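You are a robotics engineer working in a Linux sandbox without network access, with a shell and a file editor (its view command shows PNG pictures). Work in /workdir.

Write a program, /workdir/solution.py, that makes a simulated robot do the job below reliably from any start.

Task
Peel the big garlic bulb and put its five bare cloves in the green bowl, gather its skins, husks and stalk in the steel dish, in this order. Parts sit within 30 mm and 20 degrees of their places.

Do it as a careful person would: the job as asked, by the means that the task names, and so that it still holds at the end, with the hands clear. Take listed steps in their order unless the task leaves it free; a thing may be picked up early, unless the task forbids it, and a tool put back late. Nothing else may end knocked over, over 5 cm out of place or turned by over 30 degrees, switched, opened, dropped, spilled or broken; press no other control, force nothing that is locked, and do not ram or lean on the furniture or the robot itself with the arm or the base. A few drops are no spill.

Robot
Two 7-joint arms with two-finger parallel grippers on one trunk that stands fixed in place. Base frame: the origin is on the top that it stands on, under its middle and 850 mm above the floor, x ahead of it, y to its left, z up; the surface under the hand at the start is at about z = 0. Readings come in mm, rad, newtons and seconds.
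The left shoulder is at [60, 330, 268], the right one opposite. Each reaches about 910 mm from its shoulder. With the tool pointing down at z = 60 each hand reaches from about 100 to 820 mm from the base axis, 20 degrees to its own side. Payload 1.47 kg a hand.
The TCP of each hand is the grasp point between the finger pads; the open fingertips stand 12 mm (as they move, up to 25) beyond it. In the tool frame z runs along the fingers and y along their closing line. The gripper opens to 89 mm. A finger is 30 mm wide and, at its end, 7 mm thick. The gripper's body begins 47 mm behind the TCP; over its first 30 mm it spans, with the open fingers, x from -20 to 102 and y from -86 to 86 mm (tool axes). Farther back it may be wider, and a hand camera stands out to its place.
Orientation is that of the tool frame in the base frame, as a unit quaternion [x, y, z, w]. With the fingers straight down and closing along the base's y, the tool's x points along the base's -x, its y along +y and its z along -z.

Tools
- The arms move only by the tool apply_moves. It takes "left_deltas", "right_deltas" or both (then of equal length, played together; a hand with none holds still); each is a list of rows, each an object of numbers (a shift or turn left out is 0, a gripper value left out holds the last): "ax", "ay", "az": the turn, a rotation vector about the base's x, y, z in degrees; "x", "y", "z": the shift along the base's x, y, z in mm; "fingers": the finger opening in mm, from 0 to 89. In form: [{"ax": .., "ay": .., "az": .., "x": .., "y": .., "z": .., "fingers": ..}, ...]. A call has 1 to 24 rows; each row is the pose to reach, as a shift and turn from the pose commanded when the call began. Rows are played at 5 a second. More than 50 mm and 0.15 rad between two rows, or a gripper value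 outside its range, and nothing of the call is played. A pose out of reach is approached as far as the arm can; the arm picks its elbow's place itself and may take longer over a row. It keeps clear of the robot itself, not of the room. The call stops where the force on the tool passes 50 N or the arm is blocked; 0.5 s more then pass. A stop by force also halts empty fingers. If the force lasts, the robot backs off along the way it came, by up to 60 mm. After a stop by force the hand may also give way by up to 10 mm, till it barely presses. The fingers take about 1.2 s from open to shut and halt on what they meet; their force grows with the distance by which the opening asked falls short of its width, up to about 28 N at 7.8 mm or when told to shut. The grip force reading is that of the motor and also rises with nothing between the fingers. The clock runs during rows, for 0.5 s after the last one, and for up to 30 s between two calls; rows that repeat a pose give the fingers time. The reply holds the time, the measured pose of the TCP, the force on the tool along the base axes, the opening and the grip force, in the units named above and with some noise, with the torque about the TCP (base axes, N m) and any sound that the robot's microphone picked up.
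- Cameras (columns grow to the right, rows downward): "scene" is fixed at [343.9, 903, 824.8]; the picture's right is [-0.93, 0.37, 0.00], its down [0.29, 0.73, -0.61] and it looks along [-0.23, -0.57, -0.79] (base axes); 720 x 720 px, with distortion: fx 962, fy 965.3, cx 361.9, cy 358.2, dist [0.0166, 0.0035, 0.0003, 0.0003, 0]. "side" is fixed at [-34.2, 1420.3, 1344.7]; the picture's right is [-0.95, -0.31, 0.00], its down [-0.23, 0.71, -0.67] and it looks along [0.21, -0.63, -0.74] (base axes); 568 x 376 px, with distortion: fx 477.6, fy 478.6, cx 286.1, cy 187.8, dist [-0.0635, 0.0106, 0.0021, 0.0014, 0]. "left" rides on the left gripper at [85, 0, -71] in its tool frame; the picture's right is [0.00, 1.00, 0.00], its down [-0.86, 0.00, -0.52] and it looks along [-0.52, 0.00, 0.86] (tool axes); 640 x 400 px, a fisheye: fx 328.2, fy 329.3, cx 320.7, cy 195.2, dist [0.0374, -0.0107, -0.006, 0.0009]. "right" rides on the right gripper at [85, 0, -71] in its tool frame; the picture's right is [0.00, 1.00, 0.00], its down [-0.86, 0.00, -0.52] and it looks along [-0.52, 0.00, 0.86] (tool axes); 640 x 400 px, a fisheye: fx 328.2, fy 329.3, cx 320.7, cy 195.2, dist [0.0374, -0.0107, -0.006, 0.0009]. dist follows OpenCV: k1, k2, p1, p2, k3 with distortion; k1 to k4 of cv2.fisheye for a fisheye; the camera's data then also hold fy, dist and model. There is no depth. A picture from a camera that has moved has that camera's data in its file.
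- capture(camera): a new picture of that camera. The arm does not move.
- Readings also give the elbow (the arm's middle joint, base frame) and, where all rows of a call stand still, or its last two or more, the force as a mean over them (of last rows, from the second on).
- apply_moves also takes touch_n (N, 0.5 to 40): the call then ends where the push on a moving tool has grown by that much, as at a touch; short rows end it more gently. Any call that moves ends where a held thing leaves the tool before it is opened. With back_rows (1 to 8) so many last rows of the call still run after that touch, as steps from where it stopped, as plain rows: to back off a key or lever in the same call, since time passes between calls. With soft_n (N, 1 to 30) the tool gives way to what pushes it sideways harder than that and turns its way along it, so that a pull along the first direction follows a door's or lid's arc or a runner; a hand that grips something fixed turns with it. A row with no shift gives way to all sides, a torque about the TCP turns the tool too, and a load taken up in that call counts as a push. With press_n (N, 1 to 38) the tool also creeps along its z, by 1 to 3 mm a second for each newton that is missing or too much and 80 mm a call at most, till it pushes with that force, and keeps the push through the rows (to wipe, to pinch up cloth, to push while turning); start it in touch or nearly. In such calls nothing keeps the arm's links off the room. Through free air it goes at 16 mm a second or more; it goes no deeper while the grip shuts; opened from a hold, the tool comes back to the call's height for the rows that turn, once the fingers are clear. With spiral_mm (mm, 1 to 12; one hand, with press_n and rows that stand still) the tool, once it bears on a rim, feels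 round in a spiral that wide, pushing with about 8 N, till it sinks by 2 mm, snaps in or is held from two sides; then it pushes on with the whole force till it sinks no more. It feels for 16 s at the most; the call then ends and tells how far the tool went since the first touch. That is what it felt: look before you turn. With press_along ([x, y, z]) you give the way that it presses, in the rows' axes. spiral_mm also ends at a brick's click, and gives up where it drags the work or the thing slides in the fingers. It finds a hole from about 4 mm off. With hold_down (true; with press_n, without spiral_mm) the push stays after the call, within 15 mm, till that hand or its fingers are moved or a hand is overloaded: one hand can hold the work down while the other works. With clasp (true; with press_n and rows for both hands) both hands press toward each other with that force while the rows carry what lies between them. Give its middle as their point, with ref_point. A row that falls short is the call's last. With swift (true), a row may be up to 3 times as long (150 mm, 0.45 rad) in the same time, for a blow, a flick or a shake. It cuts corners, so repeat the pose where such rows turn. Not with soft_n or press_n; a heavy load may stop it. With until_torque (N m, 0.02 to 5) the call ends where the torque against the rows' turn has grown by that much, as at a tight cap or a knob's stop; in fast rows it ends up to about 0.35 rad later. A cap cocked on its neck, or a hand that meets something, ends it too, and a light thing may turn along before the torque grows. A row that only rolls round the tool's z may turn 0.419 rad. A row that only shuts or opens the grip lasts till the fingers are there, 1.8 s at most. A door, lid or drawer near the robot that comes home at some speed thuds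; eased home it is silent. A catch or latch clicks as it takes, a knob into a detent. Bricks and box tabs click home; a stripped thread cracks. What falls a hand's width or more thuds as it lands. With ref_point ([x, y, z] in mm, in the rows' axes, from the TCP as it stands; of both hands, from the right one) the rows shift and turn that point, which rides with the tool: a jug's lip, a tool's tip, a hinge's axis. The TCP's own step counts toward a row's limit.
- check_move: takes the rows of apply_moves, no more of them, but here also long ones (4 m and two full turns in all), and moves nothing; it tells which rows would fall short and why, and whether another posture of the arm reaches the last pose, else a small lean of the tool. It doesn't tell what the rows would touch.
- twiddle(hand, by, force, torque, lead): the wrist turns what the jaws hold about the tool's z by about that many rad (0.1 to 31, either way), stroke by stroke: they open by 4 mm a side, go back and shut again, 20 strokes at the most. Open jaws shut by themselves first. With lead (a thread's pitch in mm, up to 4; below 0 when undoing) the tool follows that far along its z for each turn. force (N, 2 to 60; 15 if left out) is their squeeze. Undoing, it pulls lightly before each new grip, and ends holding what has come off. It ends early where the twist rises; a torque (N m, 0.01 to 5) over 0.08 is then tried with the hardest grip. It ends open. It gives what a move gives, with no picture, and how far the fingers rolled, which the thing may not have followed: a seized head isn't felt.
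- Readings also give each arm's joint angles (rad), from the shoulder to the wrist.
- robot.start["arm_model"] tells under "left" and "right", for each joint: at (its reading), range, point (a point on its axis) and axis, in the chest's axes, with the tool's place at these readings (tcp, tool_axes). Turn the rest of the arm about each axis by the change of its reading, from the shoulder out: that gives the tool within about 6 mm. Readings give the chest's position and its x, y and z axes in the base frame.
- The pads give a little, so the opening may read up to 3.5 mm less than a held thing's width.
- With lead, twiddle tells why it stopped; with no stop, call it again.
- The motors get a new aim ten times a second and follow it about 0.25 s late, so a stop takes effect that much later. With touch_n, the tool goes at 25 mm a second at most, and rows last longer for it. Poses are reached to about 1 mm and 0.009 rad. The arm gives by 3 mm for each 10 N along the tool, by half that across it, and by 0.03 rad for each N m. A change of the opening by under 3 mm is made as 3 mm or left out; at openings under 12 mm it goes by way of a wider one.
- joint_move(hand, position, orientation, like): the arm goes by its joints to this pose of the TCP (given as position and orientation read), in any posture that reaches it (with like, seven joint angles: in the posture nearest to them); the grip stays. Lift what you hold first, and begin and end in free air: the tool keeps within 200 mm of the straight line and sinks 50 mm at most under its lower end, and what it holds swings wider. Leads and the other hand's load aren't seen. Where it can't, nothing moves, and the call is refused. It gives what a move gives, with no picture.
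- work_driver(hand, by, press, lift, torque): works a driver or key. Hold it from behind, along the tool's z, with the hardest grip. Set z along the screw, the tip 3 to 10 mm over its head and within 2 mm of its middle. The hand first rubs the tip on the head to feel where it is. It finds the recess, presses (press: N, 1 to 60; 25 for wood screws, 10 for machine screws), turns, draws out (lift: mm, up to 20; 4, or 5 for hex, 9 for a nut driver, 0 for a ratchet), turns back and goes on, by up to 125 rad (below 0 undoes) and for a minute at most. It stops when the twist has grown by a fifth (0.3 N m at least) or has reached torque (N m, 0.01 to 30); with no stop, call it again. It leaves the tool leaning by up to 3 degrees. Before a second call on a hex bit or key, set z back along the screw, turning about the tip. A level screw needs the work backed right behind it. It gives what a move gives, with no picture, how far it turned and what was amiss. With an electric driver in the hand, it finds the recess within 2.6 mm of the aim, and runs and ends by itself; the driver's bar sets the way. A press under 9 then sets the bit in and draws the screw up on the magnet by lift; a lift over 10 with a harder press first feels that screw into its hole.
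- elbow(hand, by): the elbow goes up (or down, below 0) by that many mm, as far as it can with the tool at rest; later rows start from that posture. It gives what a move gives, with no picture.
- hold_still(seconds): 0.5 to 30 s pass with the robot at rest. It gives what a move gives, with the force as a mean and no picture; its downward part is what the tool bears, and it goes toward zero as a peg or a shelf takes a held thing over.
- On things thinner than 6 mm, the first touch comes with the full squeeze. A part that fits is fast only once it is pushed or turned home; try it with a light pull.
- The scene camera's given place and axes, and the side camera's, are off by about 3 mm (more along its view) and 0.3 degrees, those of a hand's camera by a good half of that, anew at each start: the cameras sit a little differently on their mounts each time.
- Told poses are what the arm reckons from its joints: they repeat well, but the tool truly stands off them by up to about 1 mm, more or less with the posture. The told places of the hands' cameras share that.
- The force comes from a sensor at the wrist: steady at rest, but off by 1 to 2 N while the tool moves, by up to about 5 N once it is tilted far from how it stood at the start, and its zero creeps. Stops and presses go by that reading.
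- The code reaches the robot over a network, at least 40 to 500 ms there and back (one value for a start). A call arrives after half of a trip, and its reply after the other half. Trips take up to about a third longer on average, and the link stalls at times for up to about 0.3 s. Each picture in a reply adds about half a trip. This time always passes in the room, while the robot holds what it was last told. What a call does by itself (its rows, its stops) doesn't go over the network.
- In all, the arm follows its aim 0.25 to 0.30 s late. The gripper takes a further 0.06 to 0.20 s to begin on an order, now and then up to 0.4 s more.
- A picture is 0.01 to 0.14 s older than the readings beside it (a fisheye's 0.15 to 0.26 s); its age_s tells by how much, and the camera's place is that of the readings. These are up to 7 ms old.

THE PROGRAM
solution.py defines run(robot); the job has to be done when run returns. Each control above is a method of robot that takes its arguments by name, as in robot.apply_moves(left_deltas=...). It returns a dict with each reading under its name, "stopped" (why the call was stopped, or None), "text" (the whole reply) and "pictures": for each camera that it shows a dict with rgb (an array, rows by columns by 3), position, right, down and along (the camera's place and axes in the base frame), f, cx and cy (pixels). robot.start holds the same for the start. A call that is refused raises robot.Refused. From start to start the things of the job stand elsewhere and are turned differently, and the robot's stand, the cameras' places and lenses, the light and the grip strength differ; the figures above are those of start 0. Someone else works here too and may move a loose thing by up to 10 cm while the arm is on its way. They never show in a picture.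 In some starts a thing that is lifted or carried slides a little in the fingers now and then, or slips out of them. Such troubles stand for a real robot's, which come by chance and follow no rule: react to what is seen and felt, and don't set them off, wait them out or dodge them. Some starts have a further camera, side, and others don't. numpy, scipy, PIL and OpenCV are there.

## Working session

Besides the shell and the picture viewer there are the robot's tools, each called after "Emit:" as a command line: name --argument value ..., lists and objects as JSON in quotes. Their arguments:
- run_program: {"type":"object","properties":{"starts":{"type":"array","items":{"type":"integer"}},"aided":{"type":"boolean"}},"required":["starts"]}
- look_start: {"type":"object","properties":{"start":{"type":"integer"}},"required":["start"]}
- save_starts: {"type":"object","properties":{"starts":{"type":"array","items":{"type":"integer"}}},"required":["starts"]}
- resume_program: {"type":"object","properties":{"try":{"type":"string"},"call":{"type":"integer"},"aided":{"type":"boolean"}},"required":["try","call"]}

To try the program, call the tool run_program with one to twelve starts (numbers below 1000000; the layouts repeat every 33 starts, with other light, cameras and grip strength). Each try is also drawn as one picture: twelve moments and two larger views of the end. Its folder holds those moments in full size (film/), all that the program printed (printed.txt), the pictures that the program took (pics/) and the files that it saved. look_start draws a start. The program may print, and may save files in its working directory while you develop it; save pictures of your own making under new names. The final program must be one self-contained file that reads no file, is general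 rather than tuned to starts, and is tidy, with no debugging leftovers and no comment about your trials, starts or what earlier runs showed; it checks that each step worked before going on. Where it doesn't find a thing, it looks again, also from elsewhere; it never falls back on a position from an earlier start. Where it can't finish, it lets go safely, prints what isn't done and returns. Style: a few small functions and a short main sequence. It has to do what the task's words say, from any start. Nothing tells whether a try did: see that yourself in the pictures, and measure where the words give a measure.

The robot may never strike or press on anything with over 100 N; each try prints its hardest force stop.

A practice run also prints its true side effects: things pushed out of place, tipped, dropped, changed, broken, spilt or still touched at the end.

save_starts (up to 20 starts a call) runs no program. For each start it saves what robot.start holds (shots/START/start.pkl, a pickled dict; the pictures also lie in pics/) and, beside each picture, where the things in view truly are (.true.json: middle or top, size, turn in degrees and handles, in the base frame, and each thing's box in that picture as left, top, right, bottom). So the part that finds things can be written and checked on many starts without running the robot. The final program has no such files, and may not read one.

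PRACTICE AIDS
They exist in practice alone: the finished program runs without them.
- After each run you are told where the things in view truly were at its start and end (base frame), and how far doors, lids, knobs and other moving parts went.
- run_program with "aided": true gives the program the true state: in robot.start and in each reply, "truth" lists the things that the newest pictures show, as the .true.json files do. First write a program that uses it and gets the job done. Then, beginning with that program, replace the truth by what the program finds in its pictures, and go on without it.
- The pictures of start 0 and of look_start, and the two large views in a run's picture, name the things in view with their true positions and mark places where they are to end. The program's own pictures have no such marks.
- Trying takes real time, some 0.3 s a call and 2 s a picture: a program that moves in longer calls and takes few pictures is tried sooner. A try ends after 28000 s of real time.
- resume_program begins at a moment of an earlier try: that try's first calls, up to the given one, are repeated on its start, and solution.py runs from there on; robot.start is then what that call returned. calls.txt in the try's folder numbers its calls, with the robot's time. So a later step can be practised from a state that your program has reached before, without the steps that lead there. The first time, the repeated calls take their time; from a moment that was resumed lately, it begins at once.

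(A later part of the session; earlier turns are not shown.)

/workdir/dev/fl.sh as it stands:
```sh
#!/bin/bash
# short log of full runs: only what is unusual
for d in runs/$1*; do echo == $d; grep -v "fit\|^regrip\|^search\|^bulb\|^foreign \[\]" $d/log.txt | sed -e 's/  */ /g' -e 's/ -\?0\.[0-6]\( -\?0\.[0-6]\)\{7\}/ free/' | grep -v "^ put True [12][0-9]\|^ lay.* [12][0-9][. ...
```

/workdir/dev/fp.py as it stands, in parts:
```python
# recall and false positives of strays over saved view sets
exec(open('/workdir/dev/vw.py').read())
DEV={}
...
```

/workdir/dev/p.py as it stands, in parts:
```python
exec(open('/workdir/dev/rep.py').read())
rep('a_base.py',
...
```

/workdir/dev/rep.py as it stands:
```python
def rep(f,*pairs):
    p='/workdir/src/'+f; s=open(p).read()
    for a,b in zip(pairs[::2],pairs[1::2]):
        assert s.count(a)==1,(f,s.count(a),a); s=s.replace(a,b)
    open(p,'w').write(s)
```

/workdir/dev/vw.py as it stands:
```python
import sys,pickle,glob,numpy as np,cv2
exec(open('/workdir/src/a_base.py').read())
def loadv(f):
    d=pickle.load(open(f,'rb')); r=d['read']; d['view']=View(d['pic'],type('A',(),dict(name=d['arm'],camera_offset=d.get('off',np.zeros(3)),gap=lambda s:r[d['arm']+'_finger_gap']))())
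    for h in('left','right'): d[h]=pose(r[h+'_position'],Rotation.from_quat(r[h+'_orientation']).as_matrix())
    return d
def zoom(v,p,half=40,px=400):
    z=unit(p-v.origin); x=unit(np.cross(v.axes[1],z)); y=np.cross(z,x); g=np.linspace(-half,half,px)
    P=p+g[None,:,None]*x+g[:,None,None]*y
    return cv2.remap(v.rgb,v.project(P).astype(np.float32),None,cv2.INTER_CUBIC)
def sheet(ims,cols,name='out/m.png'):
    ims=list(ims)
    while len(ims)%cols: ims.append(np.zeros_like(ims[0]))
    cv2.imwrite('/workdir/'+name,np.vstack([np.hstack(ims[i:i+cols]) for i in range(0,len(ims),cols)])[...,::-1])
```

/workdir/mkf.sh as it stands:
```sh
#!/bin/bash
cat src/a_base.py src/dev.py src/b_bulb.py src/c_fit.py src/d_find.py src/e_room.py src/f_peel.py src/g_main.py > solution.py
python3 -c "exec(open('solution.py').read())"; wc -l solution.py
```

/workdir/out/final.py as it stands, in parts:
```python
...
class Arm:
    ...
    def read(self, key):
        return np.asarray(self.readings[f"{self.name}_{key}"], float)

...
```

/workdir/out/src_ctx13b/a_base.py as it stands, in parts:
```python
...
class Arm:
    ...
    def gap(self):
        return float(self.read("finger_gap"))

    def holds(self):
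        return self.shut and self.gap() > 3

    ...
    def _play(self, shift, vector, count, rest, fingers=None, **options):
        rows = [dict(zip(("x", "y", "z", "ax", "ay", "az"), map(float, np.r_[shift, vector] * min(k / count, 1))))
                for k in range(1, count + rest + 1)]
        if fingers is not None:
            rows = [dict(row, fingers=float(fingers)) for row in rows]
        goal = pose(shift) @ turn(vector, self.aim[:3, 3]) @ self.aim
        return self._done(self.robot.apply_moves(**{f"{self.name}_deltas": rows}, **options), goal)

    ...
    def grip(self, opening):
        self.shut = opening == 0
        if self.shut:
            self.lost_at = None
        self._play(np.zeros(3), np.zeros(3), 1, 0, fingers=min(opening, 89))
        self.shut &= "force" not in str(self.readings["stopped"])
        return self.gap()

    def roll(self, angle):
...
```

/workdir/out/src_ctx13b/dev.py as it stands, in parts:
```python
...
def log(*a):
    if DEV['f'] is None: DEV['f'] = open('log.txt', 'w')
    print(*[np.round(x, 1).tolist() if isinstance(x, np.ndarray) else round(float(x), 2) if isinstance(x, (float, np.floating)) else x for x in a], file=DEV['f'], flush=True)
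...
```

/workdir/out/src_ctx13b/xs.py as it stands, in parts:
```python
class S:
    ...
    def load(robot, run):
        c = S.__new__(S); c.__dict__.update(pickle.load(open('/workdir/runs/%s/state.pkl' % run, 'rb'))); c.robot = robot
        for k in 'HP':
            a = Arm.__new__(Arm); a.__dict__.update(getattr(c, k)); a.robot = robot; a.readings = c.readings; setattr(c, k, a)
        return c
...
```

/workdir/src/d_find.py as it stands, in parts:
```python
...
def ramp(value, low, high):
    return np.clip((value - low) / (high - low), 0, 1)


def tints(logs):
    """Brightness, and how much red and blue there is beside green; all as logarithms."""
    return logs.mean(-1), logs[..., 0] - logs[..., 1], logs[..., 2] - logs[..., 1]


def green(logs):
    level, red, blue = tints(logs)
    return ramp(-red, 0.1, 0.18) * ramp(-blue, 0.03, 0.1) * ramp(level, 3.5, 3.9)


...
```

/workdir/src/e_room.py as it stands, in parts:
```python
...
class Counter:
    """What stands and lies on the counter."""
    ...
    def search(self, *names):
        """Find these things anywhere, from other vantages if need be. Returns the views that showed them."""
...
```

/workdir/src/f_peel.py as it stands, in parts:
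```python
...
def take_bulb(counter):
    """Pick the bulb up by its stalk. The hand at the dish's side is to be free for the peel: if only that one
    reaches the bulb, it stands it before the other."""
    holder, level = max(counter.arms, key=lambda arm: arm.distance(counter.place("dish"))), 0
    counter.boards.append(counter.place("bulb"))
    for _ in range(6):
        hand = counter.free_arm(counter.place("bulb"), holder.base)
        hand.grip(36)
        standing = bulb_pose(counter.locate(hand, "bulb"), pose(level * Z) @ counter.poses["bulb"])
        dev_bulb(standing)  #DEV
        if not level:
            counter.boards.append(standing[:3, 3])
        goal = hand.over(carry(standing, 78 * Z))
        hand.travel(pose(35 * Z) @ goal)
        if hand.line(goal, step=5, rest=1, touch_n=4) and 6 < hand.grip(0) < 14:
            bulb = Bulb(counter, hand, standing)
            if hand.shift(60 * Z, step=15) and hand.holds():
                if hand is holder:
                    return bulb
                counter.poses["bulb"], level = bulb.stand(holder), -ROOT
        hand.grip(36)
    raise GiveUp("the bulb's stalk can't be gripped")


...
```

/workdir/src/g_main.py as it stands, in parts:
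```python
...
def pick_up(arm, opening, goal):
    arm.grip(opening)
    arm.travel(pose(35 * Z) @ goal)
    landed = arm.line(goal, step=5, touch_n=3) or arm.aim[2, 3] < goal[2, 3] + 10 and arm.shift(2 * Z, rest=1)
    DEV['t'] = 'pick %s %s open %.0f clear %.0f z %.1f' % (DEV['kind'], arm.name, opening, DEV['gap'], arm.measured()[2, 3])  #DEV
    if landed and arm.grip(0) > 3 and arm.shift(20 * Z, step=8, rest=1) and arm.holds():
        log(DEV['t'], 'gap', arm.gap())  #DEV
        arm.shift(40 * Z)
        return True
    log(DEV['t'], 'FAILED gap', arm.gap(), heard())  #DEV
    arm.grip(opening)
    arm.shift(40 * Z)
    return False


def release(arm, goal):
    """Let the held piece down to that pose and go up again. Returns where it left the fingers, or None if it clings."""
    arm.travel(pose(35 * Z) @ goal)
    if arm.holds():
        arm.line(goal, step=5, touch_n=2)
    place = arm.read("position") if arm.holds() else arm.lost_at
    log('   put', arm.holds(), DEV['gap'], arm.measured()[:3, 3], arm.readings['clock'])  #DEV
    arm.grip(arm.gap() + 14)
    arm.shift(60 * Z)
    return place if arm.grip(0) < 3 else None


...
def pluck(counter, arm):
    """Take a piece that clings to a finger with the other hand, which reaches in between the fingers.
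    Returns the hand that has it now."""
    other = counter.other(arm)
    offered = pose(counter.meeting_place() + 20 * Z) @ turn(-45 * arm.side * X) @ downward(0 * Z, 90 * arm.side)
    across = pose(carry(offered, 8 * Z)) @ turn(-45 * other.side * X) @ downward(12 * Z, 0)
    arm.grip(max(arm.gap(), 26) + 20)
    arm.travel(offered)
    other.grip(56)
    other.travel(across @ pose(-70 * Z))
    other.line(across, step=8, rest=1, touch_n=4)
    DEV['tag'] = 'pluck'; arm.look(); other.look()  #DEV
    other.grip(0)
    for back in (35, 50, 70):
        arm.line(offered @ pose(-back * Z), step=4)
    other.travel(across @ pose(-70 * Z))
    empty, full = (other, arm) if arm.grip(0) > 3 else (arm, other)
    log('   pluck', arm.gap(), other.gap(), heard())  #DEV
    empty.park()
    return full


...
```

```bash
cd /workdir; python3 - <<'E'
exec(open('/workdir/dev/vw.py').read())
ims=[]
for n in (109,110,111,112):
    d=loadv('runs/120_start6621/v/%03d.pkl'%n); im=d['view'].rgb.copy(); cv2.putText(im,'%d'%n,(4,16),0,0.5,(255,255,0),1); ims.append(im)
sheet(ims,2)
E
```

```text
(no output)
```

View /workdir/out/m.png

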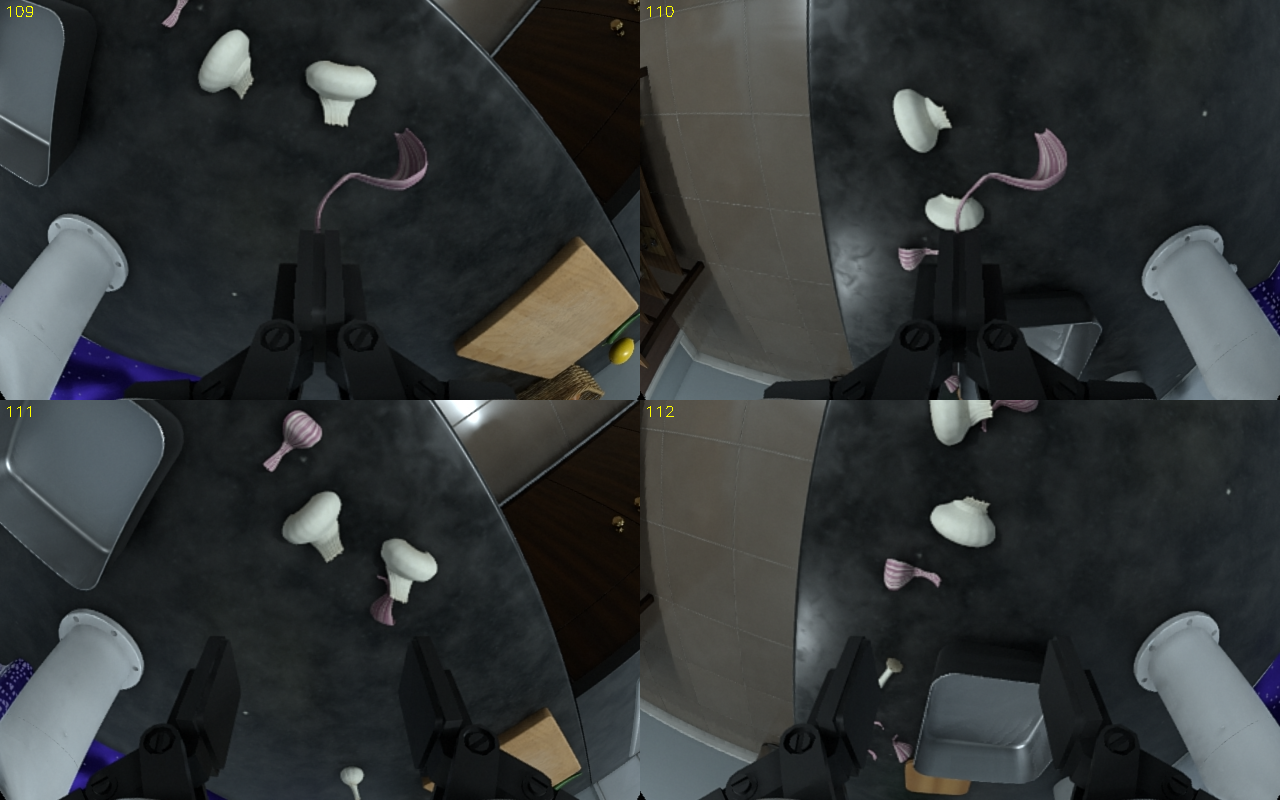

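```bash
cd /workdir; python3 - <<'E'
import pickle,glob,collections
C=collections.Counter(); R=collections.defaultdict(set)
for r in sorted(glob.glob('/workdir/runs/1[012]*')):
    for f in sorted(glob.glob(r+'/v/*.pkl'))[::2][:110]:
        d=pickle.load(open(f,'rb'))['read']
        for h in ('left','right'):
            g=d[h+'_finger_gap']
            if g<6: C[g]+=1; R[g].add(r[-13:])
for g in sorted(C): print(g,C[g],sorted(R[g])[:6])
E
grep -h -o "| g[0-2]\.[0-9]\|FAILED gap [0-9.]*\|pluck.*" runs/1*/log.txt | sort | uniq -c
```

```text
0.0 1430 ['/100_start995', '100_start3316', '101_start1982', '101_start1997', '101_start2003', '101_start2005']
0.7 32 ['120_start6621']
4.4 1 ['120_start6621']
      9 FAILED gap 0.0
      1 FAILED gap 10.4
      1 FAILED gap 40.0
      1 FAILED gap 40.1
      1 FAILED gap 41.0
      1 FAILED gap 41.3
      2 FAILED gap 42.9
      1 FAILED gap 64.0
      2 pluck 0.0 0.0 
      1 pluck 29.6 0.0 <thud>
      1 pluck 31.5 0.0 
      1 pluck 32.5 0.0 
     18 | g0.0
      1 | g1.1
```

```bash
cd /workdir; cat > dev/fk.py <<'E'
# how far pieces went at failed picks
import pickle,glob,re,sys,numpy as np
for r in sorted(glob.glob('/workdir/runs/'+sys.argv[1])):
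    try: L=open(r+'/log.txt').read().split('\n')
    except FileNotFoundError: continue
    n=None
    for l in L:
        m=re.search(r'look (\d+) (\w+) \[([-\d.]+), ([-\d.]+)\]',l)
        if m: n=int(m[1]); kind=m[2]; p=np.array([float(m[3]),float(m[4])])
        if 'FAILED' in l:
            def T(k):
                try: return [np.array(t['centre']).astype(int).tolist() for t in pickle.load(open(r+'/v/%03d.pkl'%k,'rb'))['truth'] if t['name'].endswith(kind) and (t['name'].startswith(('big','purple')))]
                except FileNotFoundError: return []
            before=T(n); new=[]
            for k in range(n+1,n+30):
                new=[c for c in T(k) if c[2]<60 and all(np.linalg.norm(np.subtract(c,b))>6 for b in before) and abs(c[1]-p[1])<400]
                if new: break
            print(r[-13:],l[:70],min(before,key=lambda c:np.linalg.norm(c[:2]-p)) if before else None,'->',k-n,new)
E
python3 dev/fk.py '1[012]*'; grep -h "^pick skin" runs/1[12]*/log.txt | wc -l;  grep -h "^pick husk" runs/1[12]*/log.txt | wc -l
```

```text
101_start1997 pick clove left open 41 clear 1 z 51.2 FAILED gap 41.3  [390, 31, 5] -> 11 [[117, 132, 13]]
101_start1997 pick clove left open 43 clear 1 z 41.3 FAILED gap 41.0  [346, 3, 4] -> 9 [[117, 132, 13]]
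106_start3319 pick stalk left open 35 clear 20 z 33.4 FAILED gap 0.0  [338, 276, 7] -> 29 []
110_start3308 pick clove right open 40 clear 16 z 50.7 FAILED gap 40.1  [409, -107, 9] -> 5 [[210, -38, 16]]
110_start3322 pick clove right open 40 clear 1 z 43.4 FAILED gap 40.0  [392, -79, 5] -> 9 [[385, -72, 5], [422, -93, 4]]
110_start3322 pick clove right open 42 clear 1 z 37.1 FAILED gap 42.9  [387, -112, 9] -> 7 [[385, -72, 5], [422, -93, 4]]
110_start3322 pick clove right open 43 clear 1 z 45.7 FAILED gap 42.9  [417, -94, 4] -> 5 [[385, -72, 5]]
110_start3322 pick clove right open 41 clear 1 z 35.4 FAILED gap 0.0  [392, -79, 5] -> 3 [[385, -72, 5]]
110_start6601 pick clove right open 42 clear 1 z 35.0 FAILED gap 10.4  [344, -103, 10] -> 5 [[304, -355, 17]]
116_start6609 pick husk left open 50 clear 20 z 34.3 FAILED gap 0.0  [297, -28, 6] -> 5 [[216, 229, 15]]
116_start6609 pick husk left open 57 clear 20 z 34.5 FAILED gap 0.0  [297, -29, 6] -> 1 [[301, -35, 3]]
116_start6609 pick husk left open 56 clear 20 z 34.1 FAILED gap 0.0  [301, -35, 3] -> 3 [[312, -36, 3]]
116_start6609 pick husk left open 61 clear 20 z 34.2 FAILED gap 0.0  [306, -35, 3] -> 1 [[312, -36, 3]]
120_start6620 pick skin left open 70 clear 10 z 26.8 FAILED gap 0.0  [369, 403, 15] -> 1 [[400, 391, 15]]
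120_start6621 pick skin right open 65 clear 14 z 40.9 FAILED gap 64.0 <thud> [404, -478, 15] -> 5 [[254, -217, 19]]
120_start6621 pick stalk right open 63 clear 3 z 34.4 FAILED gap 0.0  [400, -172, 7] -> 1 [[393, -173, 7]]
120_start6624 pick skin right open 64 clear 13 z 26.8 FAILED gap 0.0  [371, -396, 15] -> 1 [[300, -398, 14]]
51
123
```

```bash
cd /workdir; python3 - <<'E'
exec(open('/workdir/dev/rep.py').read())
rep('a_base.py','return self.shut and self.gap() > 3','return self.shut and self.gap() > 0.3',
'''        self.shut = opening == 0
        if self.shut:
            self.lost_at = None
        self._play(np.zeros(3), np.zeros(3), 1, 0, fingers=min(opening, 89))
        self.shut &= "force" not in str(self.readings["stopped"])
        return self.gap()
''','''        """Move the fingers to that opening, 0 to squeeze. Returns whether they hold something."""
        self.shut = opening == 0
        if self.shut:
            self.lost_at = None
        self._play(np.zeros(3), np.zeros(3), 1, 0, fingers=min(opening, 89))
        self.shut &= "force" not in str(self.readings["stopped"])
        return self.holds()
''')
rep('f_peel.py','and 6 < hand.grip(0) < 14:','and hand.grip(0) and 6 < hand.gap() < 14:')
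rep('g_main.py','if landed and arm.grip(0) > 3 and','if landed and arm.grip(0) and','return place if arm.grip(0) < 3 else None','return None if arm.grip(0) else place',
'if arm.grip(0) > 3 else (arm, other)','if arm.grip(0) else (arm, other)')
rep('d_find.py','''    level, red, blue = tints(logs)
    return ramp(level, 4.2''','''    level, red, _ = tints(logs)
    return ramp(level, 4.2''','''    level, red, blue = tints(logs)
    return ramp(level, 3.9''','''    level, red, _ = tints(logs)
    return ramp(level, 3.9''','''    level, red, blue = tints(logs)
    return ramp(red, 0.1, 0.18)''','''    _, red, blue = tints(logs)
    return ramp(red, 0.1, 0.18)''')
E
grep -n "grip(0)" src/[a-g]_*.py | cut -c1-150; ./mkf.sh
```

```text
src/f_peel.py:58:        hand.grip(0)
src/f_peel.py:145:        if hand.line(goal, step=5, rest=1, touch_n=4) and hand.grip(0) and 6 < hand.gap() < 14:
src/f_peel.py:175:    hand.grip(0)
src/f_peel.py:215:    hand.grip(0)
src/g_main.py:31:    if landed and arm.grip(0) and arm.shift(20 * Z, step=8, rest=1) and arm.holds():
src/g_main.py:50:    return None if arm.grip(0) else place
src/g_main.py:85:    other.grip(0)
src/g_main.py:89:    empty, full = (other, arm) if arm.grip(0) else (arm, other)
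1423 solution.py
```

Emit:
run_program --starts '[6631,6632,6642,6648,6635,6650]' --aided true

```text
start 6631: the program ran to its end; ended at 1804 s after 972 calls; force stops 0; side effects: none; picture: runs/121_start6631/film.png
truly, at the start (base frame, mm): bowl middle [223.0, 0.0, 34.0], turned -45.0 degrees; steel dish middle [141.0, 585.0, 30.0], turned 46.0 degrees; purple garlic husk middle [226.0, 251.0, 38.0], turned -121.0 degrees; purple garlic husk middle [242.0, 260.0, 38.0], turned -121.0 degrees; purple garlic husk middle [242.0, 278.0, 38.0], turned -121.0 degrees; purple garlic husk middle [222.0, 287.0, 38.0], turned -121.0 degrees; purple garlic husk middle [209.0, 265.0, 38.0], turned -121.0 degrees; big garlic skin middle [220.0, 255.0, 32.0], turned -121.0 degrees; big garlic skin middle [236.0, 282.0, 32.0], turned -121.0 degrees; big garlic stalk middle [228.0, 268.0, 52.0], turned -121.0 degrees; little garlic board middle [228.0, 268.0, 4.0], turned -121.0 degrees
truly, at the end (base frame, mm): bowl middle [223.0, 0.0, 34.0], turned -45.0 degrees; big garlic clove middle [243.0, 7.0, 10.0], turned 64.0 degrees; big garlic clove middle [213.0, 32.0, 16.0], turned 162.0 degrees; big garlic clove middle [217.0, 5.0, 15.0], turned -29.0 degrees; big garlic clove middle [199.0, -16.0, 14.0], turned -32.0 degrees; big garlic clove middle [220.0, -20.0, 14.0], turned -154.0 degrees; steel dish middle [141.0, 585.0, 30.0], turned 46.0 degrees; purple garlic husk middle [152.0, 641.0, 15.0], turned 180.0 degrees; purple garlic husk middle [178.0, 539.0, 22.0], turned -148.0 degrees; purple garlic husk middle [89.0, 588.0, 12.0], turned 30.0 degrees; purple garlic husk middle [120.0, 608.0, 17.0], turned -164.0 degrees; purple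 garlic husk middle [194.0, 584.0, 15.0], turned 32.0 degrees; big garlic skin middle [211.0, 597.0, 19.0], turned 65.0 degrees; big garlic skin middle [136.0, 541.0, 17.0], turned 152.0 degrees; big garlic stalk middle [150.0, 565.0, 11.0], turned 180.0 degrees; mortar middle [248.0, -612.0, 45.0], turned -90.0 degrees
Not known to be in the bowl: 1 clove(s).

start 6632: the program ran to its end; ended at 1660 s after 1049 calls; force stops 0; side effects: none; picture: runs/121_start6632/film.png
truly, at the start (base frame, mm): bowl middle [193.0, 137.0, 34.0], turned 87.0 degrees; steel dish middle [268.0, -313.0, 30.0], turned 102.0 degrees; purple garlic husk middle [234.0, -106.0, 38.0], turned 92.0 degrees; purple garlic husk middle [225.0, -122.0, 38.0], turned 92.0 degrees; purple garlic husk middle [235.0, -137.0, 38.0], turned 92.0 degrees; purple garlic husk middle [257.0, -134.0, 38.0], turned 92.0 degrees; purple garlic husk middle [256.0, -108.0, 38.0], turned 92.0 degrees; big garlic skin middle [241.0, -106.0, 32.0], turned 92.0 degrees; big garlic skin middle [242.0, -137.0, 32.0], turned 92.0 degrees; big garlic stalk middle [242.0, -121.0, 52.0], turned 92.0 degrees; little garlic board middle [242.0, -121.0, 4.0], turned 92.0 degrees
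truly, at the end (base frame, mm): bowl middle [193.0, 137.0, 34.0], turned 87.0 degrees; big garlic clove middle [191.0, 151.0, 15.0], turned -160.0 degrees; big garlic clove middle [216.0, 161.0, 12.0], turned -59.0 degrees; big garlic clove middle [162.0, 143.0, 11.0], turned 91.0 degrees; big garlic clove middle [176.0, 117.0, 9.0], turned 108.0 degrees; big garlic clove middle [200.0, 111.0, 20.0], turned -172.0 degrees; steel dish middle [268.0, -313.0, 30.0], turned 102.0 degrees; purple garlic husk middle [226.0, -324.0, 12.0], turned -84.0 degrees; purple garlic husk middle [272.0, -318.0, 13.0], turned -115.0 degrees; purple garlic husk middle [313.0, -281.0, 9.0], turned 3.0 degrees; purple garlic husk middle [221.0, -381.0, 14.0], turned 57.0 degrees; purple garlic husk middle [-68.0, -117.0, 10.0], turned 133.0 degrees; big garlic skin middle [266.0, -373.0, 19.0], turned -101.0 degrees; big garlic skin middle [263.0, -269.0, 19.0], turned 65.0 degrees; big garlic stalk middle [234.0, -291.0, 11.0], turned 122.0 degrees; ramekin middle [400.0, 760.0, 23.0], turned 90.0 degrees
Not known to be in the dish: 1 husk(s).

start 6642: the program ran to its end; ended at 1511 s after 879 calls; force stops 0; side effects: none; picture: runs/121_start6642/film.png
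truly, at the start (base frame, mm): bowl middle [217.0, -211.0, 34.0], turned -115.0 degrees; steel dish middle [254.0, 211.0, 30.0], turned 60.0 degrees; purple garlic husk middle [239.0, -25.0, 38.0], turned -78.0 degrees; purple garlic husk middle [245.0, -8.0, 38.0], turned -78.0 degrees; purple garlic husk middle [233.0, 6.0, 38.0], turned -78.0 degrees; purple garlic husk middle [212.0, -2.0, 38.0], turned -78.0 degrees; purple garlic husk middle [217.0, -27.0, 38.0], turned -78.0 degrees; big garlic skin middle [232.0, -27.0, 32.0], turned -78.0 degrees; big garlic skin middle [226.0, 4.0, 32.0], turned -78.0 degrees; big garlic stalk middle [229.0, -11.0, 52.0], turned -78.0 degrees; little garlic board middle [229.0, -11.0, 4.0], turned -78.0 degrees
truly, at the end (base frame, mm): bowl middle [217.0, -211.0, 34.0], turned -115.0 degrees; big garlic clove middle [236.0, -200.0, 12.0], turned 137.0 degrees; big garlic clove middle [234.0, -239.0, 12.0], turned -140.0 degrees; big garlic clove middle [224.0, -208.0, 14.0], turned -133.0 degrees; big garlic clove middle [212.0, -185.0, 17.0], turned 96.0 degrees; big garlic clove middle [204.0, -207.0, 16.0], turned 67.0 degrees; steel dish middle [254.0, 211.0, 30.0], turned 60.0 degrees; purple garlic husk middle [290.0, 215.0, 20.0], turned 13.0 degrees; purple garlic husk middle [219.0, 211.0, 13.0], turned -94.0 degrees; purple garlic husk middle [269.0, 201.0, 15.0], turned 52.0 degrees; purple garlic husk middle [252.0, 269.0, 16.0], turned 82.0 degrees; purple garlic husk middle [179.0, 185.0, 14.0], turned 133.0 degrees; big garlic skin middle [215.0, 165.0, 19.0], turned -125.0 degrees; big garlic skin middle [272.0, 237.0, 21.0], turned 83.0 degrees; big garlic stalk middle [252.0, 183.0, 21.0], turned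 -19.0 degrees; garlic bulb middle [261.0, 763.0, 27.0], turned -116.0 degrees

start 6648: the program ran to its end; ended at 2174 s after 1234 calls; force stops 0; side effects: none; picture: runs/121_start6648/film.png
truly, at the start (base frame, mm): bowl middle [274.0, -206.0, 34.0], turned -96.0 degrees; steel dish middle [233.0, 200.0, 30.0], turned -108.0 degrees; purple garlic husk middle [180.0, -29.0, 38.0], turned -73.0 degrees; purple garlic husk middle [184.0, -11.0, 38.0], turned -73.0 degrees; purple garlic husk middle [171.0, 1.0, 38.0], turned -73.0 degrees; purple garlic husk middle [151.0, -8.0, 38.0], turned -73.0 degrees; purple garlic husk middle [158.0, -33.0, 38.0], turned -73.0 degrees; big garlic skin middle [173.0, -31.0, 32.0], turned -73.0 degrees; big garlic skin middle [164.0, -1.0, 32.0], turned -73.0 degrees; big garlic stalk middle [169.0, -16.0, 52.0], turned -73.0 degrees; little garlic board middle [169.0, -16.0, 4.0], turned -73.0 degrees
truly, at the end (base frame, mm): bowl middle [274.0, -206.0, 34.0], turned -96.0 degrees; big garlic clove middle [294.0, -196.0, 16.0], turned 61.0 degrees; big garlic clove middle [255.0, -212.0, 15.0], turned 167.0 degrees; big garlic clove middle [276.0, -231.0, 10.0], turned 167.0 degrees; big garlic clove middle [276.0, -206.0, 15.0], turned 114.0 degrees; steel dish middle [233.0, 200.0, 30.0], turned -108.0 degrees; purple garlic husk middle [294.0, -187.0, 23.0], turned 61.0 degrees; purple garlic husk middle [239.0, -214.0, 21.0], turned 81.0 degrees; purple garlic husk middle [258.0, 192.0, 12.0], turned -167.0 degrees; purple garlic husk middle [190.0, 196.0, 7.0], turned -135.0 degrees; purple garlic husk middle [206.0, 205.0, 17.0], turned -140.0 degrees; big garlic skin middle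 [231.0, 160.0, 19.0], turned 31.0 degrees; big garlic skin middle [238.0, 231.0, 19.0], turned 107.0 degrees; big garlic stalk middle [293.0, 234.0, 11.0], turned -162.0 degrees; garlic bulb middle [262.0, 720.0, 27.0], turned -100.0 degrees; garlic skin middle [254.0, 708.0, 16.0], turned -100.0 degrees
Not known to be in the dish: 2 husk(s).

start 6635: the program ran to its end; ended at 1637 s after 928 calls; force stops 0; side effects: none; picture: runs/121_start6635/film.png
truly, at the start (base frame, mm): bowl middle [65.0, 171.0, 34.0], turned -107.0 degrees; big garlic clove middle [162.0, -57.0, 26.0], turned 57.0 degrees; steel dish middle [239.0, -269.0, 30.0], turned 11.0 degrees; purple garlic husk middle [146.0, -43.0, 38.0], turned 57.0 degrees; purple garlic husk middle [130.0, -51.0, 38.0], turned 57.0 degrees; purple garlic husk middle [129.0, -69.0, 38.0], turned 57.0 degrees; purple garlic husk middle [149.0, -79.0, 38.0], turned 57.0 degrees; purple garlic husk middle [163.0, -57.0, 38.0], turned 57.0 degrees; big garlic skin middle [152.0, -46.0, 32.0], turned 57.0 degrees; big garlic skin middle [135.0, -73.0, 32.0], turned 57.0 degrees; big garlic stalk middle [144.0, -60.0, 52.0], turned 57.0 degrees; little garlic board middle [144.0, -60.0, 4.0], turned 57.0 degrees
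truly, at the end (base frame, mm): bowl middle [65.0, 171.0, 34.0], turned -107.0 degrees; big garlic clove middle [68.0, 195.0, 15.0], turned -124.0 degrees; big garlic clove middle [78.0, 155.0, 14.0], turned -110.0 degrees; big garlic clove middle [66.0, 174.0, 16.0], turned -155.0 degrees; steel dish middle [239.0, -269.0, 30.0], turned 11.0 degrees; purple garlic husk middle [273.0, -230.0, 9.0], turned -85.0 degrees; purple garlic husk middle [218.0, -220.0, 13.0], turned 173.0 degrees; purple garlic husk middle [246.0, -324.0, 15.0], turned 122.0 degrees; purple garlic husk middle [287.0, -285.0, 9.0], turned 164.0 degrees; purple garlic husk middle [183.0, -222.0, 17.0], turned -48.0 degrees; big garlic skin middle [192.0, -280.0, 17.0], turned 73.0 degrees; big garlic skin middle [244.0, -275.0, 17.0], turned 64.0 degrees; big garlic stalk middle [234.0, -280.0, 13.0], turned -106.0 degrees; ramekin middle [350.0, 810.0, 23.0], turned 90.0 degrees; garlic skin middle [104.0, -787.0, 16.0], turned 60.0 degrees; garlic bulb middle [93.0, -796.0, 27.0], turned 60.0 degrees

start 6650: the program ran to its end; ended at 1263 s after 796 calls; force stops 0; side effects: none; picture: runs/121_start6650/film.png
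truly, at the start (base frame, mm): bowl middle [110.0, 150.0, 34.0], turned 3.0 degrees; steel dish middle [236.0, 513.0, 30.0], turned -27.0 degrees; purple garlic husk middle [238.0, 290.0, 38.0], turned -91.0 degrees; purple garlic husk middle [247.0, 305.0, 38.0], turned -90.0 degrees; purple garlic husk middle [238.0, 321.0, 38.0], turned -91.0 degrees; purple garlic husk middle [216.0, 319.0, 38.0], turned -91.0 degrees; purple garlic husk middle [216.0, 293.0, 38.0], turned -91.0 degrees; big garlic skin middle [231.0, 290.0, 32.0], turned -91.0 degrees; big garlic skin middle [231.0, 321.0, 32.0], turned -91.0 degrees; big garlic stalk middle [231.0, 306.0, 52.0], turned -91.0 degrees
truly, at the end (base frame, mm): bowl middle [110.0, 150.0, 34.0], turned 3.0 degrees; big garlic clove middle [101.0, 173.0, 13.0], turned 79.0 degrees; steel dish middle [236.0, 513.0, 30.0], turned -27.0 degrees; purple garlic husk middle [228.0, 486.0, 15.0], turned 172.0 degrees; purple garlic husk middle [208.0, 571.0, 14.0], turned -56.0 degrees; purple garlic husk middle [246.0, 550.0, 9.0], turned 16.0 degrees; purple garlic husk middle [262.0, 457.0, 16.0], turned 73.0 degrees; purple garlic husk middle [158.0, 505.0, 13.0], turned 146.0 degrees; big garlic skin middle [269.0, 498.0, 19.0], turned 118.0 degrees; big garlic skin middle [204.0, 525.0, 19.0], turned 149.0 degrees; big garlic stalk middle [254.0, 523.0, 11.0], turned 135.0 degrees; mortar middle [248.0, -612.0, 45.0], turned -90.0 degrees; little garlic board middle [231.0, 306.0, 4.0], turned -91.0 degrees; ramekin middle [0.0, -560.0, 23.0], turned -90.0 degrees; pestle middle [270.0, -820.0, 19.0], turned -65.0 degrees
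```

```bash
cd /workdir; dev/fl.sh 121_ 150 | grep -v "^stock \[(\|AGAIN$\|^clove.*pop> [0-9.]*$\|^ locate dish\|^foreign" | cut -c1-150; grep -c AGAIN runs/121_*/log.txt
```

```text
== runs/121_start6631
 locate bulb [236, 270] 0.14 last [234, 270] true [228, 268]
clove 306 at [ 400. -110.] gap 20 touch -3.5 off -0 J[0.2 0.9 2.3] 1.1 3.3 7.2 7.9 9.6 11.6 666.4
stalk at [330, -160] gap 20 way 122.22 touch 2.04
 look 60 clove [380, 80] clove [-2, -16] [448, 23, 20] (clove 2); husk [30, 51] [1008, 48, 26] ( husk 14)
 look 64 clove [400, -40] clove [-2, -2] [428, 21, 20] (clove 3); clove [24, 0] [376, 20, 18] (clove 3)
pick clove right open 43 clear 7 z 26 gap 23.9
 look 74 clove [400, -110] 
 look 78 clove [424, -40] 
 look 90 skin [145, -137] 
 look 94 clove [190, -90] 
 look 98 clove [370, -90] 
 look 102 clove [190, -270] 
 look 106 clove [370, -270] 
 look 110 clove [190, -450] 
 look 114 clove [370, -450] 
 look 118 clove [190, 90] 
 look 122 clove [370, 90] husk [40, 40] [956, 46, 25] ( husk 14); husk [-27, 86] [924, 48, 24] ( husk 16)
 look 126 clove [190, 270] 
 look 130 clove [370, 270] husk [0, -8] [972, 46, 25] ( husk 13); husk [43, 54] [944, 47, 24] ( husk 14)
 look 134 clove [190, 450] 
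 look 138 clove [370, 450] 
 look 152 husk [401, 141] husk [8, -10] [960, 45, 26] ( husk 14); husk [-59, 35] [956, 48, 24] ( husk 15)
 look 178 skin [146, -137] 
stock [] {'clove': 4, 'skin': 2, 'husk': 5, 'stalk': 1}
 look 182 clove [190, -90] 
 look 186 clove [370, -90] 
 look 190 clove [190, -270] 
 look 194 clove [370, -270] 
 look 198 clove [190, -450] 
 look 202 clove [370, -450] 
 look 206 clove [190, 90] 
 look 210 clove [370, 90] 
 look 214 clove [190, 270] 
 look 218 clove [370, 270] 
 look 222 clove [190, 450] 
 look 226 clove [370, 450] 
DONE 1803.1 elbow (-82, [350, -400, 330], [0.1, 0, -1])
== runs/121_start6632
 STOP right 418.9 stopped (right hand): the held thing left the tool; the commanded pose is now the measured
 lay husk [160, -30] 14.69 False 46 423
 STOP right 442.3 stopped in row 1 (right hand): the held thing left the tool; the commanded pose is now the
husk 234 | g0<thud><pop><pop, thud> v0.1 False
inspect husk [(162, 0), (90, 0), (18, 0), (306, 0), (234, 0.99)] [234]
 STOP right 475 stopped in row 1 (right hand): the held thing left the tool; the commanded pose is now the
husk 234 | g0 v-0.5 False
inspect husk [(162, 0), (90, 0), (18, 0), (306, 0), (234, 0.85)] [234]
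 STOP right 506.9 stopped in row 1 (right hand): the held thing left the tool; the commanded pose is now the
husk 234 | g0 v0.6 False
inspect husk [(162, 0), (90, 0), (18, 0), (306, 0), (234, 0.72)] [234]
husk 234 | g0 v0 False
clove 90 at [340. 60.] gap 16 touch -2.7 off 2 J[0.2 0.8 2.1] 0.6 3.1 5.5 9 10.9 668.8
clove 306 at [380. 170.] gap 14 touch -2.9 off -1 J[-0.1 1. -1.7] 2.6 7.4 7.2 10.4 714.1
inspect clove [(18, 0), (90, 0), (162, 0.97), (162, 1), (162, 0.83), (162, 0.19), (234, 1), (234, 1), (234, 0.84), (234, 0.9), (306, 0.07)] [234]
clove 234 at [350. 220.] gap 14 touch -3.2 off -2 J[ 0.1 1. -0.5] -0.1 0.2 2.8 6.2 6.8 7.7 8.7 789.9
stalk at [260, 0] gap 10.02 way -148.77 touch -0.07
 look 103 clove [400, 40] clove [-13, -11] [432, 21, 20] (clove 2); clove [18, 11] [436, 22, 19] (clove 2)
pick clove left open 44 clear 5 z 26.8 gap 22.4
 look 109 clove [340, 60] 
 look 113 clove [400, 100] 
 look 117 clove [380, 170] 
 look 119 clove [364, -17] clove [1, -1] [332, 19, 16] (clove 3); husk [28, -7] [1044, 47, 26] ( husk 11); husk [-20, -22] [1000, 44, 25] ( husk 10)
pick clove left open 41 clear 1 z 39.4 FAILED gap 41.6 
 look 133 clove [365, -18] clove [0, 0] [316, 19, 16] (clove 4); husk [27, -5] [1060, 47, 26] ( husk 12)
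 SHORT left 1071.8 6.18 [358.9, -14.1, 30.4] [0.7, 0.3, 0.1, 2.3, -0.1, 0.5, 0.3]
pick clove left open 40 clear 1 z 30.3 FAILED gap 0 
 look 135 clove [365, -18] clove [1, -2] [348, 20, 17] (clove 3); husk [28, -5] [1060, 47, 26] ( husk 11)
 look 157 husk [176, -35] 
pick husk right open 46 clear 14 z 34.2 gap 20.3
pick stalk right open 34 clear 2 z 26.9 gap 9.6
stock [] {'clove': 5, 'skin': 2, 'husk': 4, 'stalk': 1}
 look 181 husk [190, -270] 
 look 185 husk [370, -270] 
 look 189 husk [190, -450] 
 look 193 husk [370, -450] 
 look 197 husk [190, -90] 
 look 201 husk [370, -90] 
 look 205 husk [190, 90] 
 look 209 husk [370, 90] 
 look 213 husk [190, 270] 
 look 217 husk [370, 270] 
 look 221 husk [190, 450] 
 look 225 husk [370, 450] 
DONE 1659.4 elbow (-83, [345, -324, 300], [-0, -0, -1])
== runs/121_start6635
husk 234 | g0 v0 False
inspect clove [(18, 0.89), (18, 0.99), (18, 0.96), (18, 0.96), (90, 0.54), (90, 0.91), (90, 0.9), (90, 0.89), (162, 0.88), (162, 0.94), (162, 0.34), (
clove 18 at [400. -70.] gap 15 touch -3 off -2 J[-0. 0.7 -1.9] 0 1.7 5.4 7.2 9.1 9.7 11.6 828
clove 90 at [400. 150.] gap 12 touch 1.8 off 6 J[0.3 0.9 3. ] 0.3 0.4 0.3 0.2 0.2 1.2 5.8 851.9
clove 162 at [340. 170.] gap 13 touch -3 off 2 J[0.3 1. 1.7] 2.6 5.2 8.2 10.5 11.2 876.9
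stalk at [270, 20] gap 15.42 way -145.9 touch 2.13
joint_move refused left [66.1, 89.5, 200] [-0, 0.4, -0.9] [66.1, 89.5, 200] it found no way there; nothing moved
joint_move refused left [69.1, 83.5, 200] [-0, 0.4, -0.9] [69.1, 83.5, 200] it found no way there; nothing moved
 look 89 clove [340, 170] 
joint_move refused left [69.1, 83.5, 200] [-0, 0.4, -0.9] [69.1, 83.5, 200] it found no way there; nothing moved
 locate bowl [66, 166] 0.85 last [66, 168] true [65, 171]
pick clove left open 40 clear 7 z 26.8 gap 22.8
joint_move refused left [69, 81.5, 200] [-0, 0.4, -0.9] [69, 81.5, 200] it found no way there; nothing moved
 locate bowl [66, 166] 0.83 last [66, 166] true [65, 171]
joint_move refused left [69, 81.5, 200] [-0, 0.4, -0.9] [69, 81.5, 200] it found no way there; nothing moved
 locate bowl [66, 166] 0.8 last [66, 166] true [65, 171]
 look 125 husk [340, -100] 
 look 129 husk [352, -12] 
 look 131 husk [412, -134] husk [-2, 0] [1120, 50, 27] ( husk 12); husk [-93, 63] [1184, 54, 24] ( husk 14)
pick husk right open 58 clear 2 z 26.2 gap 29.2
 look 149 stalk [270, 20] 
stock [] {'clove': 5, 'skin': 2, 'husk': 5, 'stalk': 1}
DONE 1636.5 elbow (-83, [345, -324, 300], [-0, -0, -1])
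== runs/121_start6642
 locate bulb [226, -10] 0.19 last [236, -12] true [229, -11]
clove 234 at [ 370. -210.] gap 12 touch -0.1 off -0 J[0.3 1. 1.9] <pop><snap> 721.8
inspect clove [(18, 0.04), (90, 0.01), (162, 0.73), (162, 0.38), (162, 0.95), (162, 0), (234, 0.62), (234, 0.88), (234, 0.94), (234, 0.94), (306, 0.54
stalk at [400, -390] gap 12.72 way -100.01 touch 4.64
stock [] {'clove': 5, 'skin': 2, 'husk': 5, 'stalk': 1}
DONE 1511 elbow (-83, [345, 326, 300], [-0, -0, -1])
== runs/121_start6648
 locate bulb [166, -14] 0.2 last [176, -10] true [169, -16]
 STOP left 408.3 stopped (left hand): the held thing left the tool; the commanded pose is now the measured 
 lay husk [400, 220] 11.65 False 46 413.5
husk 18 | g0 v0.1 False
husk 234 | g0 v-0.1 False
clove 90 at [ 380. -300.] gap 13 touch -3.5 off 1 J[ 0. 1.2 -0.7] -0.1 0 0.8 5.6 6.6 8.7 723.3
clove 306 at [ 400. -360.] gap 16 touch -3 off -10 J[0.1 1.2 2.9] 3.1 5.7 7.8 9.1 10.5 793.7
stalk at [300, -50] gap 13.84 way 99.4 touch -1.61
 locate bowl [278, -202] 0.86 last [278, -202] true [274, -206]
 look 78 clove [380, -300] 
 locate bowl [278, -202] 0.85 last [278, -202] true [274, -206]
 look 86 clove [400, -360] 
 locate bowl [278, -202] 0.84 last [278, -202] true [274, -206]
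pick clove right open 41 clear 12 z 43.3 FAILED gap 40 
 locate bowl [278, -202] 0.76 last [278, -202] true [274, -206]
pick clove right open 40 clear 7 z 43.7 FAILED gap 40 
pick clove right open 39 clear 13 z 43.1 FAILED gap 38 
pick clove right open 40 clear 13 z 42.4 FAILED gap 40.8 
pick clove right open 39 clear 6 z 43.4 FAILED gap 38.8 
pick clove right open 39 clear 13 z 43.2 FAILED gap 38.8 
pick clove right open 39 clear 12 z 43.4 FAILED gap 38.8 
pick clove right open 39 clear 7 z 44.4 FAILED gap 38.8 
pick clove right open 39 clear 12 z 42.6 FAILED gap 38.8 
pick clove right open 40 clear 12 z 42.6 FAILED gap 38.8 
pick clove right open 39 clear 7 z 43.7 FAILED gap 38.8 
pick clove right open 39 clear 13 z 43 FAILED gap 38.8 
 look 124 husk [325, 55] husk [-3, 1] [500, 24, 20] ( husk 13); clove [11, 13] [236, 22, 10] (clove 0)
 look 128 skin [105, 84] 
pick clove right open 38 clear 14 z 41.6 FAILED gap 38.4 
pick clove right open 38 clear 15 z 43.7 FAILED gap 38.8 
pick clove right open 39 clear 13 z 42.6 FAILED gap 38.8 
pick clove right open 38 clear 7 z 43.4 FAILED gap 38.8 
pick clove right open 38 clear 13 z 41.9 FAILED gap 38.8 
pick clove right open 38 clear 15 z 43.3 FAILED gap 38.8 
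pick clove right open 37 clear 14 z 43.6 FAILED gap 36.4 
 STOP right 1479.8 stopped in row 4 (right hand): the held thing left the tool; the commanded pose is now the
pick clove right open 38 clear 13 z 34.5 FAILED gap 0 
pick clove right open 32 clear 14 z 42.8 FAILED gap 32 
pick clove right open 33 clear 13 z 42.7 FAILED gap 32 
pick clove right open 34 clear 6 z 43.2 FAILED gap 34.8 
 look 152 clove [345, 72] clove [0, 0] [220, 19, 10] (clove 4); husk [-12, -11] [452, 48, 14] (clove 12)
pick clove right open 41 clear 3 z 26.7 gap 27.2
 locate bowl [278, -202] 0.79 last [278, -202] true [274, -206]
 look 162 skin [105, 87] 
 look 178 husk [349, 16] 
 look 186 husk [333, 62] 
 look 202 clove [181, 36] 
stock [] {'clove': 5, 'skin': 2, 'husk': 3, 'stalk': 1}
 look 206 husk [190, 270] 
 look 210 husk [190, 90] 
 look 214 husk [370, 270] 
 look 218 husk [370, 90] 
 look 222 husk [190, 450] 
 look 226 husk [370, 450] 
 look 230 husk [190, -90] 
 look 234 husk [370, -90] 
 look 238 husk [190, -270] 
 look 242 husk [370, -270] 
 look 246 husk [190, -450] 
 look 250 husk [370, -450] 
DONE 2173.2 elbow (-82, [345, -321, 300], [-0, -0, -1])
== runs/121_start6650
skin 180 | g18.2<pop> v-0.9 -0.7 -0.4 -0.1 -0 -0.1 -0.1 -0.1 -0.2 True
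clove 90 at [340. 80.] gap 14 touch -0.8 off 0 J[ 0. 0.7 -1.3] <pop><snap> 520
inspect clove [(18, 0), (90, 0.87), (90, 1), (90, 0.99), (90, 0.99), (162, 0.86), (162, 0.59), (162, 0), (234, 0), (306, 0)] [90]
stalk at [240, 50] gap 20 way 154.65 touch -0.35
joint_move refused left [138.5, 71.1, 200] [-0.1, 0.4, -0.9] [138.5, 71.1, 200] it found no way there; nothing moved
joint_move refused left [132.2, 64.4, 200] [-0.1, 0.4, -0.9] [132.2, 64.4, 200] it found no way there; nothing moved
joint_move refused left [135.2, 66.7, 200] [-0.1, 0.4, -0.9] [135.2, 66.7, 200] it found no way there; nothing moved
joint_move refused left [135.2, 66.7, 200] [-0.1, 0.4, -0.9] [135.2, 66.7, 200] it found no way there; nothing moved
joint_move refused left [132.4, 66.5, 200] [-0.1, 0.4, -0.9] [132.4, 66.5, 200] it found no way there; nothing moved
stock [] {'clove': 5, 'skin': 2, 'husk': 5, 'stalk': 1}
DONE 1262.5 elbow (-82, [345, -321, 300], [-0, -0, -1])
runs/121_start6631/log.txt:2
runs/121_start6632/log.txt:4
runs/121_start6635/log.txt:4
runs/121_start6642/log.txt:4
runs/121_start6648/log.txt:7
runs/121_start6650/log.txt:0
```

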